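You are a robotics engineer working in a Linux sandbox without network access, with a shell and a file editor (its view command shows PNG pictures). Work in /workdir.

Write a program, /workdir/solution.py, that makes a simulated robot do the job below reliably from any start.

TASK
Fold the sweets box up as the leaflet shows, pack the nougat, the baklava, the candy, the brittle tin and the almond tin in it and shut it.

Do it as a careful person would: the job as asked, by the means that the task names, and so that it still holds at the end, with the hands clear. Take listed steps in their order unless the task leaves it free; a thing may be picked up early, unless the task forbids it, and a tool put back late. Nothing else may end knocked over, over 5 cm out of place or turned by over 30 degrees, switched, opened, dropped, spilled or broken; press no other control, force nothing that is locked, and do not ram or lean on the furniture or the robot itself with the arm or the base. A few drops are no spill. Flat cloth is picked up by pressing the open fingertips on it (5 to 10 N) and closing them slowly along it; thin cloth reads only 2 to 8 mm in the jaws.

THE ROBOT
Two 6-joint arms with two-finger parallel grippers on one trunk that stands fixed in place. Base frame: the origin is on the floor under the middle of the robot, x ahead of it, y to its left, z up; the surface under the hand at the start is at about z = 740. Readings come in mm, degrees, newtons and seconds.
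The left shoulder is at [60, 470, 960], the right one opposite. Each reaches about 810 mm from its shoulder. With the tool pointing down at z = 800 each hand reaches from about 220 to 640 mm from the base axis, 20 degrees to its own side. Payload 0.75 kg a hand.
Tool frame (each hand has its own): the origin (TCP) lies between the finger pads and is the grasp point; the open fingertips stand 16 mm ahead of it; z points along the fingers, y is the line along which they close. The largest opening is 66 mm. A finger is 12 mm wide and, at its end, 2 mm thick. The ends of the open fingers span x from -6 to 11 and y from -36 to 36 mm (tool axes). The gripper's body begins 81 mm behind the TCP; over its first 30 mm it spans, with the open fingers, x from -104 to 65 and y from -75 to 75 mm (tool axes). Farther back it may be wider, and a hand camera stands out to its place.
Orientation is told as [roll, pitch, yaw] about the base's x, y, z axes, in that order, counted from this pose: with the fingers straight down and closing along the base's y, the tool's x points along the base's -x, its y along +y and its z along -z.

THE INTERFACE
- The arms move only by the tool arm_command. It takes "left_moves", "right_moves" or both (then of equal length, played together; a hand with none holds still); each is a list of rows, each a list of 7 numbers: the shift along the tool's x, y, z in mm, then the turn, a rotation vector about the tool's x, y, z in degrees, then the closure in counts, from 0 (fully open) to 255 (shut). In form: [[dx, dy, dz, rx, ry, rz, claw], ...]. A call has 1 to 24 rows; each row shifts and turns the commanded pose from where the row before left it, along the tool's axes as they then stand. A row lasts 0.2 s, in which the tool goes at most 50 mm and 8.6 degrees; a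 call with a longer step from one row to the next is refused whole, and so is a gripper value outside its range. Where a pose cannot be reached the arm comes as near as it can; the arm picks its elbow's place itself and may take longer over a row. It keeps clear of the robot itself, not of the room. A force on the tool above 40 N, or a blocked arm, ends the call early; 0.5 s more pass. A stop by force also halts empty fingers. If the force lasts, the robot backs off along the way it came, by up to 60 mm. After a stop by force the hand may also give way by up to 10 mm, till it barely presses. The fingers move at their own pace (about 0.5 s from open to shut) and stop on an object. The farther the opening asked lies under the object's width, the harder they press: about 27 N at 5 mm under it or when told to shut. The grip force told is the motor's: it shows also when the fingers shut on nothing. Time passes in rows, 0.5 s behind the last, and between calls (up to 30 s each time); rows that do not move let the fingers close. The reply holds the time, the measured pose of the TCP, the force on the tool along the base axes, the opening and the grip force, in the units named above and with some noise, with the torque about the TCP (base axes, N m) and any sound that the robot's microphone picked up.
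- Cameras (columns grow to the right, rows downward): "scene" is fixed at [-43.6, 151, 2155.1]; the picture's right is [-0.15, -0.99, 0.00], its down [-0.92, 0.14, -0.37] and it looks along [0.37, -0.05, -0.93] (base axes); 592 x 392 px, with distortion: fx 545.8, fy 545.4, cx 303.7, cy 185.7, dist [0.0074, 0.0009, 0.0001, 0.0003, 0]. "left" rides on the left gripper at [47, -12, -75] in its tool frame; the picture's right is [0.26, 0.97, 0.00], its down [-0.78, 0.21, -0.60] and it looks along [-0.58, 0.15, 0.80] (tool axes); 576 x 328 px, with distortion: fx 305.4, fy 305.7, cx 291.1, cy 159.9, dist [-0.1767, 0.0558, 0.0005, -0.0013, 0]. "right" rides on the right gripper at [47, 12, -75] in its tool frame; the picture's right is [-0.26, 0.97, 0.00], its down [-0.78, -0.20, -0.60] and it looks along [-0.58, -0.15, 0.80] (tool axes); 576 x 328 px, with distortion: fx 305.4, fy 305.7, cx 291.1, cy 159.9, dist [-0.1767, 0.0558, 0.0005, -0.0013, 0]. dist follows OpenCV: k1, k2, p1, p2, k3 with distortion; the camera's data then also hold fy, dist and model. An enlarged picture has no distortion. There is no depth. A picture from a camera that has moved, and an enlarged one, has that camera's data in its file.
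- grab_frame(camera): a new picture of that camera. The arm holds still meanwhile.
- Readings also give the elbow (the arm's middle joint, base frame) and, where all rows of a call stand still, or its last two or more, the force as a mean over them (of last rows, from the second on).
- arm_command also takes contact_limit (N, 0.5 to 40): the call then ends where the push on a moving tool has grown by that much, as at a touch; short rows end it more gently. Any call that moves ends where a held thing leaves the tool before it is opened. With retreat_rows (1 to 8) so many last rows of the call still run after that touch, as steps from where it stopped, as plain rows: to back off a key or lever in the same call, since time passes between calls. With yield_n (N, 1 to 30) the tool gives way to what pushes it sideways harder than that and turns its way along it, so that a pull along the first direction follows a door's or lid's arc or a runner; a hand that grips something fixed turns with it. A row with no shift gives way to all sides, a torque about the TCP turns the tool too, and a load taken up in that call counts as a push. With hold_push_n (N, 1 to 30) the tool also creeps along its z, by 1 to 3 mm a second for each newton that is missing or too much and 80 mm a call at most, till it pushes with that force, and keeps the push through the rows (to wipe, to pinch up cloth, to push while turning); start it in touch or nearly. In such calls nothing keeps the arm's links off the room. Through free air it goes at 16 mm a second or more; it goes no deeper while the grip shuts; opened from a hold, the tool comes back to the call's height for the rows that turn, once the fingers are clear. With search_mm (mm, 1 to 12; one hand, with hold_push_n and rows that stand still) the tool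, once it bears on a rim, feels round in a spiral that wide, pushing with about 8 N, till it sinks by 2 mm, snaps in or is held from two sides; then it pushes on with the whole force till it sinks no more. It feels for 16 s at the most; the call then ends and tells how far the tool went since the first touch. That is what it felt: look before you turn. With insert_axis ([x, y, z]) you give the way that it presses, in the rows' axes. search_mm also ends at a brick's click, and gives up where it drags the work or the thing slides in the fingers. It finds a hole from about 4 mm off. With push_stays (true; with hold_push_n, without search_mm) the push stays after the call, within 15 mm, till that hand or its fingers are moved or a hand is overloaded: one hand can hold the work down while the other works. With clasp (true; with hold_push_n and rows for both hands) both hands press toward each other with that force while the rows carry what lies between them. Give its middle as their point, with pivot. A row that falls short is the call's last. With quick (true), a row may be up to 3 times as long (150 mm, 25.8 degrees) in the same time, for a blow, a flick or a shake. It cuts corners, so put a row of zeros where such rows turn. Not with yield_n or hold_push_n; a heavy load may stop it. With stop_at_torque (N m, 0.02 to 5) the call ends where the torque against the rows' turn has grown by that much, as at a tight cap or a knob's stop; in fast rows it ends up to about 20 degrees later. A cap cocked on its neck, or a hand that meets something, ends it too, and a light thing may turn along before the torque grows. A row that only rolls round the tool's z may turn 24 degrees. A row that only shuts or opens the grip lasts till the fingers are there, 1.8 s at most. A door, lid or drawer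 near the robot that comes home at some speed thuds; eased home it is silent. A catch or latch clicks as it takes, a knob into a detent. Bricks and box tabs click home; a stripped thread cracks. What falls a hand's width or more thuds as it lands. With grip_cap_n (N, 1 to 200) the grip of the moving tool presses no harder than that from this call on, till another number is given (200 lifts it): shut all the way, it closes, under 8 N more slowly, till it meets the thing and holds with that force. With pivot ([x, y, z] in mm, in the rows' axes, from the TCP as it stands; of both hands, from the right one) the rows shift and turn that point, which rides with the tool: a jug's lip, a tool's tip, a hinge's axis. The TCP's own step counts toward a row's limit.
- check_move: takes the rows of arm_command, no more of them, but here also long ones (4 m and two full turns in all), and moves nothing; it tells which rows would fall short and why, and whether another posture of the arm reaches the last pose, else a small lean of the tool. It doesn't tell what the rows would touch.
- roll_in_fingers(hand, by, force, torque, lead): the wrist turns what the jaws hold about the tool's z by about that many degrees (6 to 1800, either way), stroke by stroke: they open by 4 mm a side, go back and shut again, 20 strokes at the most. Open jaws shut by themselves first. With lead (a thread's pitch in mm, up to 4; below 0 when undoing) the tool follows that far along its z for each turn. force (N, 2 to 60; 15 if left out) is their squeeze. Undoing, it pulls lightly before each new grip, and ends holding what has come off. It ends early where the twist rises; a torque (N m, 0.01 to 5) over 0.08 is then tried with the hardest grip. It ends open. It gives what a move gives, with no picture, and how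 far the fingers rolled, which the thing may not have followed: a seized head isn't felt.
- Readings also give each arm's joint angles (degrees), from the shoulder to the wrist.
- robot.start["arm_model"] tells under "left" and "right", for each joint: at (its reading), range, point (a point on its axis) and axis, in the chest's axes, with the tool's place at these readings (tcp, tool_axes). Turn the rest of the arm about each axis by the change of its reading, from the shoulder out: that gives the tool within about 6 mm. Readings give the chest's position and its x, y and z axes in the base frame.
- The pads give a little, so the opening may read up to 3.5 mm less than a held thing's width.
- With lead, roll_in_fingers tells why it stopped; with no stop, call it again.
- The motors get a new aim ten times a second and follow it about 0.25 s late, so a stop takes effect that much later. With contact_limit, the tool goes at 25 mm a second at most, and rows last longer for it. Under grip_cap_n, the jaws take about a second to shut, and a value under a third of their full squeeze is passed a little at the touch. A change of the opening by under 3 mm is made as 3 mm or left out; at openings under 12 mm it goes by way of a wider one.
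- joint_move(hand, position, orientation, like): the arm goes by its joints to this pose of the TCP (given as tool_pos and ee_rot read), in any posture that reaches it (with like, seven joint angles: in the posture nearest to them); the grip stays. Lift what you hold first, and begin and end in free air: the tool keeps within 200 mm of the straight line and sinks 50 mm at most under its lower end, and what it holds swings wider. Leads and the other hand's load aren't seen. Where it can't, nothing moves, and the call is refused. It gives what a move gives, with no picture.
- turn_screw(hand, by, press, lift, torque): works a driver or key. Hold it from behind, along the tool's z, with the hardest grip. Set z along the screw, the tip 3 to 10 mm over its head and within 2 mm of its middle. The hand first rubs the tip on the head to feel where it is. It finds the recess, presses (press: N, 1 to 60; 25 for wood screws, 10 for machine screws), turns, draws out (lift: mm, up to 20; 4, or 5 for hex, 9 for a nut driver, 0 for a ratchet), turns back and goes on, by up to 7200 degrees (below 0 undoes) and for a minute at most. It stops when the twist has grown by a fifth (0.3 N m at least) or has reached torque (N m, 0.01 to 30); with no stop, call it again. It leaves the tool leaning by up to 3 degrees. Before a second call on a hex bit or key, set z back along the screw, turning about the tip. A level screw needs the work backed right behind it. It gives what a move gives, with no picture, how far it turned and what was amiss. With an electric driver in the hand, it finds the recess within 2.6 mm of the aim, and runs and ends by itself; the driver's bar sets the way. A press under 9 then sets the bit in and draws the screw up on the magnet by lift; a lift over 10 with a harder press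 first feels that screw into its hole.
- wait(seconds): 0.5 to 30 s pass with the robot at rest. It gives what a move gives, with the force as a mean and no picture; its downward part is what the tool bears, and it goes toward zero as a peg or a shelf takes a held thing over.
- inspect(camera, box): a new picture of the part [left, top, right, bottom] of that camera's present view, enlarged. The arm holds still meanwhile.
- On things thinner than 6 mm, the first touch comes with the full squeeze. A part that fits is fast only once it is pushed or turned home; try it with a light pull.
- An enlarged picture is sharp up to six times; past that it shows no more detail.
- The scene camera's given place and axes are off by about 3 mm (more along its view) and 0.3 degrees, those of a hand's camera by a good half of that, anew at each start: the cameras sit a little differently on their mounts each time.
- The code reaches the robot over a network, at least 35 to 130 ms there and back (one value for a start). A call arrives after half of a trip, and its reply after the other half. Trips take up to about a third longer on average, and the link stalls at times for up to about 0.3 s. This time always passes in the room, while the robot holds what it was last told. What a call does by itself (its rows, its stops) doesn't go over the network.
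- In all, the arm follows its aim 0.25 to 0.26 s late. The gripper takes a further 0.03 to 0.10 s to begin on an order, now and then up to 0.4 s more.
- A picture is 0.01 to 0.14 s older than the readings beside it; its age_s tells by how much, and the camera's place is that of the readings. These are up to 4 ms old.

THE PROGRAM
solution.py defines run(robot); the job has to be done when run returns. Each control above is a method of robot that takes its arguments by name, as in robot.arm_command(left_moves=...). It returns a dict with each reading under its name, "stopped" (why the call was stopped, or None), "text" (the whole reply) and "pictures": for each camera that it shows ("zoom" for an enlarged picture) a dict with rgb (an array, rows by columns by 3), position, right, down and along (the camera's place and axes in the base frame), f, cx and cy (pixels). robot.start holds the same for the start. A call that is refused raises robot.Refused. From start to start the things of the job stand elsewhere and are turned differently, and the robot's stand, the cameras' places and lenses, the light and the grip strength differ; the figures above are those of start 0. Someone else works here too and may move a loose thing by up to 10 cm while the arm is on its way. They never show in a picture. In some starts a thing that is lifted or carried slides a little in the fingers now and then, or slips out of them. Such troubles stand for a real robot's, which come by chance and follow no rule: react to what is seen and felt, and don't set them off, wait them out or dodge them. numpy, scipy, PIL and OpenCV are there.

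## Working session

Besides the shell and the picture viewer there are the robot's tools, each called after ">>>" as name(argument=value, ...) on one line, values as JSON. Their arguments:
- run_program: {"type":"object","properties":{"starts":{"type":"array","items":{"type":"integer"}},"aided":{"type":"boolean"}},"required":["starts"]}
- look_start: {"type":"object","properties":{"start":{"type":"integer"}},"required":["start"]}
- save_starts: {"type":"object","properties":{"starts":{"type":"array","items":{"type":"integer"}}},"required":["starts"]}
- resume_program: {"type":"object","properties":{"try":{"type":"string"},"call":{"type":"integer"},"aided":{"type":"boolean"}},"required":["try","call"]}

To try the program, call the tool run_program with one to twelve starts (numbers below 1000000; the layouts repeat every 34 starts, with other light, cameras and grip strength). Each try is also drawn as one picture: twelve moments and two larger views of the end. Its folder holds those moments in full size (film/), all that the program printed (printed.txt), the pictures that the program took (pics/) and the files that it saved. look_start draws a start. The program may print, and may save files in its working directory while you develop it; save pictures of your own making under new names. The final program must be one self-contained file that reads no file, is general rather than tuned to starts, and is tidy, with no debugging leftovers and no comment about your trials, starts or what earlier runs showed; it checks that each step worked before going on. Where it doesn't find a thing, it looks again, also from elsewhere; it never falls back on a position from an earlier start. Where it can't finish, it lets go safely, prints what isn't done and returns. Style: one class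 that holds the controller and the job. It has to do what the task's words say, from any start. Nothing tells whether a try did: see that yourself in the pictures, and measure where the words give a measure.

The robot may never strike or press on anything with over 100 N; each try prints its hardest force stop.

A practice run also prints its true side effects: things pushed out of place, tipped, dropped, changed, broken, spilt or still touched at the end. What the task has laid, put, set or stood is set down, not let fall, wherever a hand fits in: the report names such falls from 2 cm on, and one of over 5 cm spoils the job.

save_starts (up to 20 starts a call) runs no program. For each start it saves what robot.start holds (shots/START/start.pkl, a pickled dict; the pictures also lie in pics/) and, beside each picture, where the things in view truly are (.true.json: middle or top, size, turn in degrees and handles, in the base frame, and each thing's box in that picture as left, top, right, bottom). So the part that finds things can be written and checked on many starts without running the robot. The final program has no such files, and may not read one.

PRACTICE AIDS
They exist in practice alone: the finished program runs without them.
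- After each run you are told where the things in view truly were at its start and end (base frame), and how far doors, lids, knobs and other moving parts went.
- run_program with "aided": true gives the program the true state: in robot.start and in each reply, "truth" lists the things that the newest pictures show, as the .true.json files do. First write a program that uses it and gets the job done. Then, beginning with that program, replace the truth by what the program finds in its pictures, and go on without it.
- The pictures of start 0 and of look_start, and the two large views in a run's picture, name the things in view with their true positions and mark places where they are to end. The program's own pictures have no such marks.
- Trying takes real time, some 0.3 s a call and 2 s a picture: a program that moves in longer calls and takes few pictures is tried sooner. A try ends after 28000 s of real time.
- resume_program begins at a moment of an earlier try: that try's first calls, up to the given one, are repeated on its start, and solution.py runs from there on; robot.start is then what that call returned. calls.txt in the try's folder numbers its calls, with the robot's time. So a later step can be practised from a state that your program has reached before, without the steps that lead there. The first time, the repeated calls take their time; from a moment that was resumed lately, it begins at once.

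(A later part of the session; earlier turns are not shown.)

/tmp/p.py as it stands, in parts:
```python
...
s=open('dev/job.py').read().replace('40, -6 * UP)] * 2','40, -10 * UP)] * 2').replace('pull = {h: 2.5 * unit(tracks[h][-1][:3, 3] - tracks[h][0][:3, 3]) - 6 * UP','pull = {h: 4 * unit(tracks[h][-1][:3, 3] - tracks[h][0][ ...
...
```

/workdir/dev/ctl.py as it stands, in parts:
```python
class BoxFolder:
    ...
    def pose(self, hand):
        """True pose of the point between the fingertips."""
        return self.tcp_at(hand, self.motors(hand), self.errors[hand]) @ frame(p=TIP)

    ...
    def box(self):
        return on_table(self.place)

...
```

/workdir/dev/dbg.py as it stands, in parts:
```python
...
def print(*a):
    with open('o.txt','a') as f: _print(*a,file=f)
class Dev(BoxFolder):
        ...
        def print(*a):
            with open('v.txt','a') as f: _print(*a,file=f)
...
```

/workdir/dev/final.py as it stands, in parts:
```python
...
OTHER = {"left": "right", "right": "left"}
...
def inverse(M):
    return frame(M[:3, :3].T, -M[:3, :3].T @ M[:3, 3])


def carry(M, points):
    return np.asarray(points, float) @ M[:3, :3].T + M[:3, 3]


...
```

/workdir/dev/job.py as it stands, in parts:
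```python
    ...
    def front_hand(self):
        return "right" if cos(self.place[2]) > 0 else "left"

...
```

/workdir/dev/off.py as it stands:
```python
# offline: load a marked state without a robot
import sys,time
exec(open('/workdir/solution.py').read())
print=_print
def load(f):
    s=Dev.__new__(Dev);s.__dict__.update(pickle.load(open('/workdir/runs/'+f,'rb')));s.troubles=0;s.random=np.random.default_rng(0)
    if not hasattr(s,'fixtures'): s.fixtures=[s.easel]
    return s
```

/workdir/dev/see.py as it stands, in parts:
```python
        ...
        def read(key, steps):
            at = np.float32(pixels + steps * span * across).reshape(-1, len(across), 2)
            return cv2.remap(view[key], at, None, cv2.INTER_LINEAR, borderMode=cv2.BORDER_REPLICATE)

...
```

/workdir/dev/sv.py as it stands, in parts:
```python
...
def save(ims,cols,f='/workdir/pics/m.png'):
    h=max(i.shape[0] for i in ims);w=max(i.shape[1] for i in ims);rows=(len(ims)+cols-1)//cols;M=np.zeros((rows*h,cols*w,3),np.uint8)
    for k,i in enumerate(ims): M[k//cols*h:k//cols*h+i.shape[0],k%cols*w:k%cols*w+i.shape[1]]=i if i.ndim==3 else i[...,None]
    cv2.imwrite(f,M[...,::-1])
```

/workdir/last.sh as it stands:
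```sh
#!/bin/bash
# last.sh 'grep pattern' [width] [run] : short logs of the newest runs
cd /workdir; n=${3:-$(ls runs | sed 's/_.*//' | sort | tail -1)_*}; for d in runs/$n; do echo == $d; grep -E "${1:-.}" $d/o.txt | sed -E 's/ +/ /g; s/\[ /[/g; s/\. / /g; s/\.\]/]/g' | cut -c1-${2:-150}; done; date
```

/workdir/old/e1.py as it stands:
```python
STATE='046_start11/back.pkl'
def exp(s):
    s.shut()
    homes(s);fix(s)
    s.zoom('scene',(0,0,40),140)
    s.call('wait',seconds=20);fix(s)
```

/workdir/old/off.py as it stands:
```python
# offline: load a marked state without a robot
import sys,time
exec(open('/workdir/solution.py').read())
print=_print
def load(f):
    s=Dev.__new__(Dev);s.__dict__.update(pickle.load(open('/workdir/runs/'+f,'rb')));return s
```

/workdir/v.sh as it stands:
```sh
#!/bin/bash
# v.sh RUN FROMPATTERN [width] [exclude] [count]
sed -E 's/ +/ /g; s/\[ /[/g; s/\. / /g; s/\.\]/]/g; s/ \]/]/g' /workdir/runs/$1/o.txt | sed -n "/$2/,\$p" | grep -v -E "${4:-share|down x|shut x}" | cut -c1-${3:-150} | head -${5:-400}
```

```bash
cd /workdir; ./last.sh 'Trouble|Stopped|Traceback|unstick' 110 | grep -B1 -E 'Trouble|Stopped|Trace|unstick|UTC'; ./v.sh 061_start71 'MARK ears' 175 'share' 40
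```

```text
== runs/061_start23
Trouble: the baklava is not where it was
--
== runs/061_start70
Trouble: the candy is not where it was
== runs/061_start71
Trouble: stopped in row 9 (right hand): the force on the tool passed its limit at 40 N (the readings are from 
Traceback (most recent call last):
Stopped, because the box cannot be made out Not done: the front wall, the back wall and the lid, packing, shut
--
== runs/061_start82
Trouble: the brittle tin is not where it was
Trouble: stopped in row 7 (right hand): the force on the tool passed its limit at 40 N (the readings are from 
--
== runs/061_start86
Trouble: the candy slipped out
unstick 3.3 [32 35.5 4.9]
== runs/061_start89
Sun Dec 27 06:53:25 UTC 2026
MARK ears call 326 t 567.1 real 522
plan front 16.9 [18 10.5] right [-0 0.5 -0.8] [16.9 -1.3] [-0.1 36.3 5.6] [0 -0.6 -0.8] 66.0
352 got 188 off 2.4 gain 0.56 tip [22.7 -70 38.8] e [-2.3 0.2 -3.2] F [-2.7 0.1 3.5] w 57.2 | 409 -71 741 2.0 rim=13.3 inner=85.8 front=86.8 fear+=88.9 fear-=88.9 side+=80.3 s
353 v 210.0 tip [22.6 -68.5 33] e [-2.4 3.2 0.1] F [-2 -0.2 5] w 45.4 | 409 -71 741 2.0 rim=10.6 inner=105.5 front=89.5 fear+=89.5 fear-=89.5 side+=81.6 side-=81.7 bear+=-0.9
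354 v 240.0 tip [22.8 -69.7 30.8] e [-2.2 4.9 4.1] F [-5 -4.9 11.7] w 33.5 | 409 -71 741 2.0 inner=111.5 rim=18.6 front=89.4 fear+=89.5 fear-=89.5 side+=83.2 side-=83.2 bear+=
355 v 270.0 tip [22.6 -73.1 27.6] e [-2.4 8 5.4] F [-3.5 -3.5 4.6] w 26.3 | 409 -71 741 2.0 inner=114.2 rim=31.4 front=89.3 fear+=89.5 fear-=89.5 side+=85.0 side-=85.0 bear+=-
358 squeezed [407.2 -64.5 1.8] tip [23.4 -80.4 25.9] e [-1.6 4.1 3.7] F [-0.7 2.2 5.7] w 9.4 | 409 -67 742 2.0 inner=120.5 rim=57.1 front=90.5 fear+=90.0 fear-=90.0 side+=87.7
presser 9.6 [0.6 -0.4 -0.7]
365 press 19 w 9.0 tip [-51 -77.8 53.9] e [-0.1 1.2 -1.8] F [0.8 1.3 17.7] w 0.0 | 410 -68 742 2.0 inner=108.3 rim=71.8 front=90.5 fear+=90.0 fear-=90.0 side-=88.4 side+=88.4 
367 press 24 click, click w 9.4 tip [-50.8 -77.5 52.8] e [0.1 1.6 -2.9] F [0.5 -2.2 23] w 0.0 | 410 -68 742 2.0 inner=99.5 front=90.4 rim=80.9 fear+=89.9 fear-=89.9 side-=88.9
398 SEE [407.2 -64.5 1.8] err [-83.7 -235.3 158.9] front=90(90) rim=80(72) inner=99(107) side+=83(89) side-=80(89)
Traceback (most recent call last):
 File "solution.py", line 2041, in work
 step()
 ~~~~^^
 File "solution.py", line 1972, in fold_front
 self.work_on("front", self.roll_over)
 ~~~~~~~~~~~~^^^^^^^^^^^^^^^^^^^^^^^^^
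 File "solution.py", line 1928, in work_on
 self.attempt(action, *arguments, moved=[name])
 ~~~~~~~~~~~~^^^^^^^^^^^^^^^^^^^^^^^^^^^^^^^^^^
 File "solution.py", line 1902, in attempt
 self.observe(moved)
 ~~~~~~~~~~~~^^^^^^^
 File "solution.py", line 2100, in observe
 try: BoxFolder.observe(s,moved)
 ~~~~~~~~~~~~~~~~~^^^^^^^^^
 File "solution.py", line 1042, in observe
 raise Failed("the box cannot be made out")
<run_path>.Failed: the box cannot be made out

Stopped, because the box cannot be made out Not done: the front wall, the back wall and the lid, packing, shutting.
MARK end call 402 t 771.3 real 1006
```

```bash
cd /workdir; python3 dev/tc.py 061_start71 366 380 all | cut -c1-210; echo; python3 dev/tc.py 061_start72 $(grep -m1 'click, click' runs/061_start72/o.txt | cut -d' ' -f1 | awk '{print $1, $1+9}') all | cut -c1-210; ls runs/061_start71/film; python3 - <<'E'
import pickle
L=pickle.load(open('/workdir/runs/061_start71/log.pkl','rb'))
for i in range(369,376): print(i+1,L[i][2]['clock'],L[i][2]['right_finger_force'],L[i][2]['right_gripper_width'],L[i][2]['right_torque'],L[i][2]['right_contact_force'],L[i][1].get('grip_cap_n'))
E
```

```text
366 arm_ L4 [-51 -77 53] z[6 -4 -7] F[1 -2 23] w0 R0 [24 -82 23] z[-0 0 -10] F[-1 -0 0] w9 | 410 -68 742 2 t0 inner=101 rim=80 fear+=90 fear-=90 side-=89 side+=89   click, click
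367 arm_ L0 [-51 -77 53] z[6 -4 -7] F[1 -2 23] w0 R6 [24 -82 23] z[-0 0 -10] F[1 2 4] w9 | 410 -68 742 2 t0 inner=100 rim=81 fear+=90 fear-=90 side-=89 side+=89   
368 wait L0 [-51 -77 52] z[6 -4 -7] F[1 -1 24] w0 R0 [24 -82 23] z[-0 0 -10] F[0 3 4] w9 | 410 -68 742 2 t0 inner=97 rim=84 fear+=90 fear-=90 side-=89 side+=89   
369 arm_ L9 [-63 -55 96] z[6 -3 -7] F[8 -12 -11] w0 R0 [12 -68 22] z[-0 0 -10] F[-4 6 7] w10 | 387 -52 771 -4 t17 fear+=90 fear-=90 inner=98 rim=83 side-=89 side+=89   
370 arm_ L0 [-74 -60 106] z[6 -4 -7] F[2 -6 -4] w0 R3 [23 -84 22] z[-0 0 -10] F[-2 1 2] w28 | 376 -57 779 -5 t19 side-=89 side+=89   
371 arm_ L0 [-76 -62 110] z[6 -4 -7] F[1 -5 -1] w0 R5 [25 -84 82] z[-0 -0 -10] F[-1 0 -2] w27 | 374 -59 782 -5 t19 side-=89 side+=89   
372 arm_ L0 [-76 -62 111] z[6 -4 -7] F[2 -4 -2] w0 R10 [-86 -152 273] z[0 1 -10] F[3 3 -0] w27 | 373 -59 782 -5 t19 side-=89 side+=89   
373 arm_ L0 [-76 -62 111] z[6 -4 -7] F[0 -4 -1] w0 R2 [-85 -151 261] z[0 1 -10] F[1 -0 2] w66 | 373 -60 782 -5 t19 side-=89 side+=89   
374 arm_ L19 [-72 243 267] z[0 -1 -10] F[3 -3 -1] w0 R0 [-86 -151 260] z[0 1 -10] F[-0 -0 2] w66 | 405 115 955 -115 t51 rim=75 inner=104 side-=89 side+=89   
375 arm_ L2 [-74 243 259] z[0 -1 -10] F[3 -3 1] w66 R0 [-86 -151 260] z[0 1 -10] F[0 -0 1] w66 | 435 128 945 -115 t51 rim=75 inner=104 side-=89 side+=89   
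378 arm_ L8 [52 351 229] z[-2 -3 -9] F[-4 1 -1] w66 R8 [32 -266 231] z[-1 3 -9] F[-4 0 -1] w66 | 499 168 940 -146 t50 rim=75 inner=104 side-=89 side+=89   

393 arm_ L0 [-66 -77 54] z[4 -4 -8] F[1 0 28] w0 R6 [27 -82 27] z[0 0 -10] F[-0 2 7] w9 | 405 -66 742 1 t0 rim=80 inner=100 fear+=90 fear-=90 side-=89 side+=89   
394 wait L0 [-66 -77 54] z[4 -4 -8] F[1 0 28] w0 R0 [27 -82 27] z[0 0 -10] F[1 1 7] w9 | 405 -66 742 1 t0 rim=81 inner=100 fear+=90 fear-=90 side-=89 side+=89   
395 arm_ L9 [-78 -61 118] z[4 -4 -8] F[1 -6 -2] w0 R0 [27 -82 27] z[0 0 -10] F[0 1 9] w9 | 405 -66 742 1 t0 rim=81 inner=100 fear+=90 fear-=90 side+=89 side-=89   
396 arm_ L0 [-78 -61 118] z[4 -4 -8] F[2 -6 -1] w0 R3 [23 -86 21] z[-0 -0 -10] F[0 0 2] w28 | 405 -66 742 1 t0 side+=89 side-=89   
397 arm_ L0 [-78 -61 119] z[4 -4 -8] F[1 -6 -1] w0 R5 [25 -84 83] z[-0 0 -10] F[1 1 -3] w28 | 405 -66 742 1 t0 side-=89 side+=89   
398 arm_ L0 [-79 -61 119] z[4 -4 -8] F[2 -4 -1] w0 R12 [-82 -151 273] z[0 1 -10] F[2 2 1] w28 | 405 -66 742 1 t0 side-=89 side+=89   
399 arm_ L0 [-79 -61 119] z[4 -4 -8] F[1 -5 -1] w0 R2 [-82 -149 260] z[0 1 -10] F[-1 0 1] w66 | 405 -66 742 1 t0 side-=89 side+=89   
400 arm_ L16 [-72 242 273] z[0 -1 -10] F[3 -3 1] w0 R0 [-82 -150 260] z[0 1 -10] F[-1 -1 2] w66 | 405 -66 742 1 t0 side-=89   
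401 arm_ L2 [-72 242 266] z[0 -1 -10] F[2 -2 1] w66 R0 [-82 -150 260] z[0 1 -10] F[-0 -0 1] w66 | 405 -66 742 1 t0 side-=89   
00_0s.png
01_34s.png
02_61s.png
03_92s.png
04_118s.png
05_175s.png
06_218s.png
07_311s.png
08_397s.png
09_564s.png
10_689s.png
11_771s.png
370 643.0 0.2 27.7 [0.0, 0.01, -0.06] [-2.1, 0.6, 1.7] 200
371 644.6 0.2 27.4 [0.04, -0.05, 0.0] [-0.6, 0.1, -2.1] None
372 647.8 0.1 27.4 [0.05, -0.04, -0.03] [2.5, 2.8, -0.2] None
373 648.8 0.0 65.5 [-0.03, 0.02, 0.01] [0.7, 0.0, 1.5] 200
374 653.3 0.1 65.5 [-0.05, 0.03, 0.03] [-0.2, -0.4, 2.2] None
375 654.4 0.1 65.5 [-0.03, 0.02, 0.03] [0.4, 0.0, 0.9] 200Traceback (most recent call last):
  File "<stdin>", line 3, in <module>
KeyError: 'clock'
```

```bash
cd /workdir; cat > dev/t2.py <<'E'
exec(open('/workdir/dev/sv.py').read())
fs=sorted(glob.glob('/workdir/runs/061_start71/pics/*.png'));print(len(fs),[f[-18:] for f in fs[-16:]])
ims=[cv2.imread(f)[...,::-1] for f in fs[-12:-8]]+[cv2.imread('/workdir/runs/061_start71/film/11_771s.png')[...,::-1]]
save([cv2.resize(i,None,fx=576/i.shape[1],fy=576/i.shape[1]) for i in ims],3)
E
python3 dev/t2.py
```

```text
77 ['/pics/365_zoom.png', '/pics/366_zoom.png', '/pics/368_zoom.png', '/pics/369_zoom.png', '/pics/421_zoom.png', '/pics/422_zoom.png', '/pics/424_zoom.png', '/pics/425_zoom.png', '/pics/431_zoom.png', '/pics/432_zoom.png', '/pics/434_zoom.png', '/pics/435_zoom.png', '/pics/441_zoom.png', '/pics/442_zoom.png', '/pics/444_zoom.png', '/pics/445_zoom.png']
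```

View /workdir/pics/m.png

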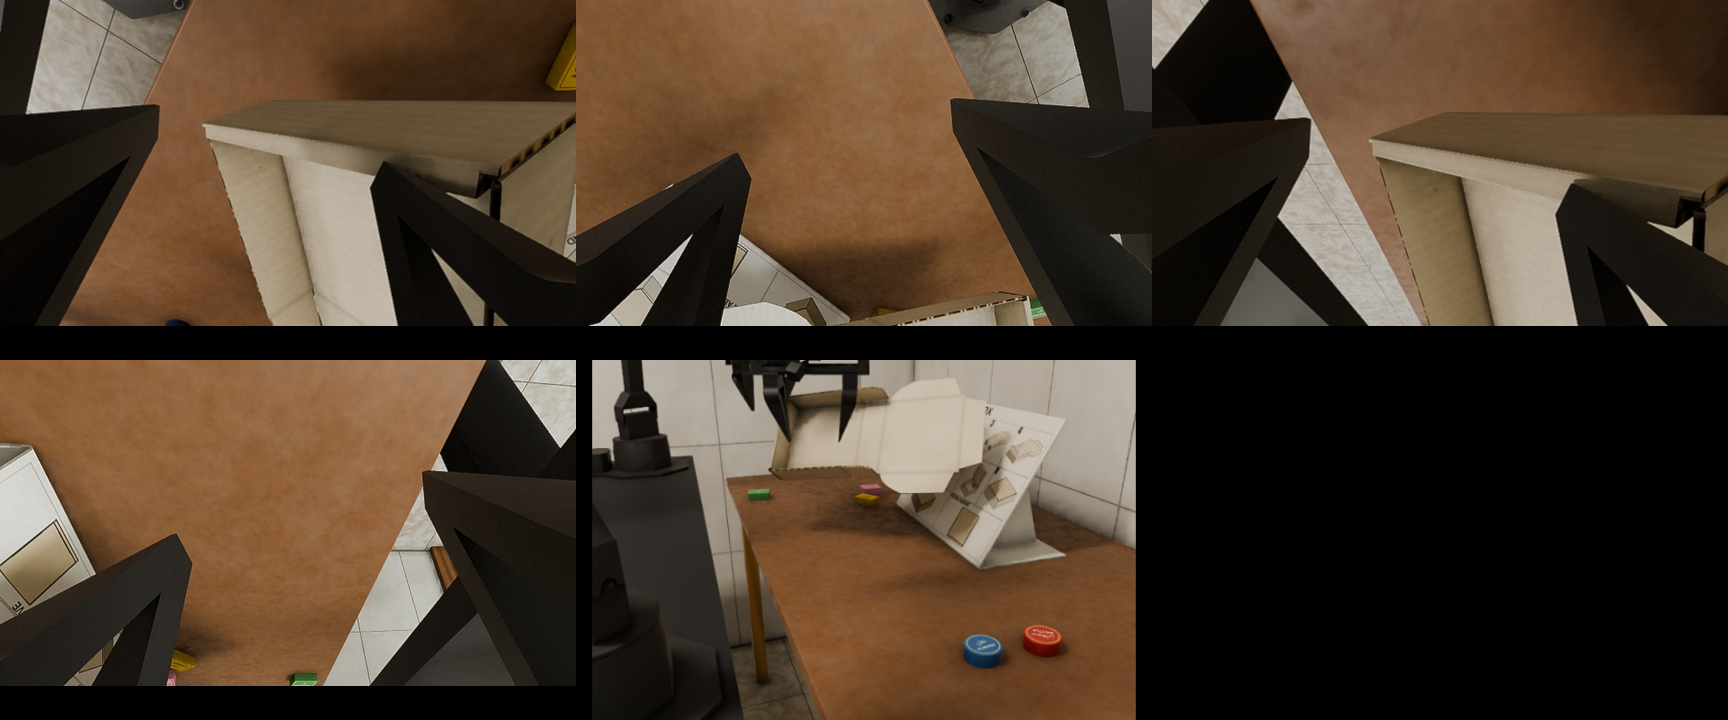

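```bash
cd /workdir; cat > dev/t9.py <<'E'
exec(open('/workdir/dev/off.py').read())
import glob
f=lambda v:' '.join('%.1f'%x for x in v)
for run in sorted(glob.glob('/workdir/runs/06[01]_*')+glob.glob('/workdir/runs/059_*')):
    L=pickle.load(open(f'{run}/log.pkl','rb'));s=load(run[14:]+'/end.pkl');heard=''
    for i,(c,k,r,goal,place,folds) in enumerate(L):
        if c=='wait' and k['seconds']==3:
            s.reply=r;s.place=place;h=OTHER[s.front_hand()];M=inverse(s.box())@s.pose(h);T={t['name']:t for t in r.get('truth') or []}
            low=carry(M,(-4.5*np.sign(M[2,0]),0,0));n=L[i+1][2]
            print(run[14:],i+1,'tip',f(M[:3,3]),'x',f(M[:3,0]),'z',f(M[:3,2]),'F %.0f'%r[h+'_contact_force'][2],'rim',T.get('sweets box wall top',{}).get('now'),'lift',' '.join('%.0f'%v for v in s.box()[:3,:3].T@n[h+'_contact_force']),[j-i for j in range(i-9,i+2) if L[j][2].get('heard')])
E
python3 dev/t9.py | sed 's/_start/ /'
```

```text
059 10 436 tip -64.6 -78.1 55.0 x -0.8 -0.7 0.0 z 0.4 -0.4 -0.8 F 22 rim 79.6 lift 3 -7 -2 [-2]
059 11 391 tip -51.3 -78.4 55.5 x 0.5 0.9 0.0 z 0.6 -0.4 -0.7 F 26 rim 77.7 lift 0 -6 -2 []
059 11 412 tip -51.0 -78.8 55.2 x -0.5 -0.9 -0.0 z 0.6 -0.4 -0.7 F 28 rim 79.7 lift 2 -6 -2 [-2]
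059 12 412 tip -65.0 -77.8 54.4 x -0.8 -0.6 0.0 z 0.4 -0.4 -0.8 F 17 rim 79.6 lift 1 -6 -2 [-1]
059 13 538 tip -66.2 -77.2 54.2 x -0.8 -0.6 -0.0 z 0.4 -0.4 -0.8 F 29 rim 83.8 lift 2 -6 -1 [-2]
059 35 463 tip -65.3 -77.0 54.1 x -0.8 -0.7 -0.0 z 0.4 -0.4 -0.8 F 28 rim 81.0 lift 2 -5 -1 [-1]
059 36 421 tip -65.3 -77.5 54.0 x -0.8 -0.7 -0.0 z 0.4 -0.4 -0.8 F 23 rim 81.2 lift 3 -6 -2 [-2]
059 40 350 tip -66.6 -77.5 54.0 x -0.8 -0.6 0.0 z 0.3 -0.5 -0.8 F 16 rim 79.5 lift 2 -6 -0 [-1]
059 7 468 tip -65.0 -78.3 53.7 x -0.8 -0.6 -0.0 z 0.4 -0.4 -0.8 F 22 rim 83.1 lift 3 -7 -1 [-2]
059 8 400 tip -65.9 -79.2 55.1 x -0.8 -0.6 0.0 z 0.3 -0.4 -0.8 F 17 rim 79.9 lift 2 -7 -3 [-1]
059 9 523 tip -65.1 -78.8 54.6 x -0.8 -0.7 0.0 z 0.4 -0.4 -0.8 F 22 rim 80.5 lift 1 -5 -1 [-2]
060 16 473 tip -65.6 -78.0 55.2 x -0.8 -0.6 -0.0 z 0.4 -0.4 -0.8 F 16 rim 79.7 lift 2 -6 -2 [-1]
060 17 464 tip -65.4 -78.8 55.1 x -0.7 -0.7 0.0 z 0.4 -0.4 -0.8 F 17 rim 79.9 lift 2 -5 -2 [-1]
060 20 382 tip -65.5 -79.0 53.6 x -0.8 -0.6 0.0 z 0.4 -0.4 -0.8 F 20 rim 79.9 lift 3 -5 -1 [-1]
060 21 411 tip -65.8 -79.7 53.9 x -0.8 -0.7 0.0 z 0.4 -0.4 -0.8 F 21 rim 82.2 lift 1 -6 -1 [-2]
060 22 368 tip -66.1 -78.7 54.1 x -0.7 -0.7 -0.0 z 0.4 -0.4 -0.8 F 17 rim 80.1 lift 2 -6 -1 [-1]
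060 45 380 tip -65.3 -78.0 55.1 x -0.8 -0.7 -0.0 z 0.4 -0.4 -0.8 F 22 rim 81.7 lift 2 -6 -2 [-2]
060 48 388 tip 65.3 -78.6 54.8 x 0.8 -0.6 -0.0 z -0.4 -0.4 -0.8 F 18 rim 79.7 lift -2 -6 -2 [-1]
060 49 457 tip 64.3 -76.8 54.5 x 0.7 -0.7 0.0 z -0.4 -0.4 -0.8 F 29 rim 76.6 lift -3 -6 -2 []
060 49 472 tip 65.4 -77.5 54.2 x 0.7 -0.7 0.0 z -0.4 -0.4 -0.8 F 21 rim 79.7 lift -2 -6 -1 [-1]
060 52 394 tip 64.7 -78.0 53.6 x 0.8 -0.6 -0.0 z -0.4 -0.4 -0.8 F 17 rim 80.1 lift -2 -6 -2 [-1]
060 53 430 tip 66.1 -77.3 52.8 x 0.8 -0.7 0.0 z -0.4 -0.4 -0.8 F 31 rim 87.5 lift -2 -6 -2 [-2]
061 23 463 tip -64.5 -78.9 55.5 x -0.8 -0.6 -0.0 z 0.4 -0.4 -0.8 F 29 rim 81.6 lift 2 -6 -1 [-1]
061 68 453 tip -64.5 -76.6 53.6 x -0.7 -0.7 0.0 z 0.4 -0.4 -0.8 F 19 rim 79.4 lift 3 -5 -1 [-2]
061 69 429 tip -50.2 -78.5 54.1 x 0.5 0.9 -0.0 z 0.6 -0.3 -0.7 F 30 rim 83.6 lift 2 -5 -2 [-1]
061 70 454 tip -65.3 -79.7 53.9 x -0.7 -0.7 -0.0 z 0.4 -0.4 -0.8 F 24 rim 82.3 lift 2 -5 -1 [-2]
061 71 368 tip -51.0 -77.3 52.4 x -0.5 -0.9 0.0 z 0.6 -0.4 -0.7 F 24 rim 83.6 lift 8 -12 -11 [-2]
061 72 394 tip -65.7 -77.2 53.7 x -0.8 -0.6 0.0 z 0.4 -0.4 -0.8 F 28 rim 80.8 lift 1 -6 -2 [-2]
061 73 391 tip -64.7 -80.2 55.7 x -0.8 -0.7 0.0 z 0.4 -0.4 -0.8 F 17 rim 79.9 lift 3 -7 -2 [-1]
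061 74 324 tip -64.0 -77.5 54.7 x -0.8 -0.6 -0.0 z 0.4 -0.6 -0.7 F 23 rim 79.6 lift 1 -5 -2 [-1]
061 82 381 tip 65.4 -78.6 55.3 x 0.8 -0.6 0.0 z -0.4 -0.5 -0.8 F 22 rim 79.6 lift -2 -6 -0 [-2]
061 85 436 tip -66.2 -77.6 53.2 x -0.8 -0.6 0.0 z 0.4 -0.4 -0.8 F 22 rim 80.6 lift 2 -6 -1 [-2]
061 86 468 tip 65.6 -77.5 53.4 x 0.7 -0.7 0.0 z -0.4 -0.4 -0.8 F 18 rim 80.7 lift -2 -6 -1 [-1]
061 89 473 tip -65.5 -78.9 54.3 x -0.8 -0.6 0.0 z 0.4 -0.4 -0.8 F 18 rim 80.3 lift 1 -6 -2 [-1]
```

```bash
cd /workdir; ls; wc -l dev/*.py | tail -30; cat mk.sh; cat dev/e1.py
```

```text
dev
last.sh
mk.sh
old
pics
runs
shots
solution.py
start0
v.sh
     8 dev/off.py
     6 dev/oor.py
    11 dev/pin.py
    15 dev/pin2.py
    12 dev/piv.py
    18 dev/rect.py
    18 dev/rect2.py
   228 dev/see.py
    22 dev/st.py
     9 dev/stops.py
    27 dev/sv.py
   242 dev/sweets.py
    11 dev/t1.py
     4 dev/t2.py
    13 dev/t3.py
    27 dev/t4.py
    20 dev/t5.py
    15 dev/t6.py
    15 dev/t7.py
    16 dev/t8.py
    10 dev/t9.py
    17 dev/tc.py
    17 dev/top.py
    13 dev/top2.py
    20 dev/tq.py
    32 dev/tq2.py
    22 dev/tq3.py
    10 dev/tr.py
    26 dev/vt.py
  4985 total
#!/bin/bash
cd /workdir; (for f in head ctl see job sweets main dbg e1; do cat dev/$f.py; done) > solution.py; python3 -c "import ast;ast.parse(open('solution.py').read())"; python3 -m pyflakes solution.py 2>/dev/null | grep -v redefin
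STATE=None;FIRST=0
def exp(s): s.work()
```

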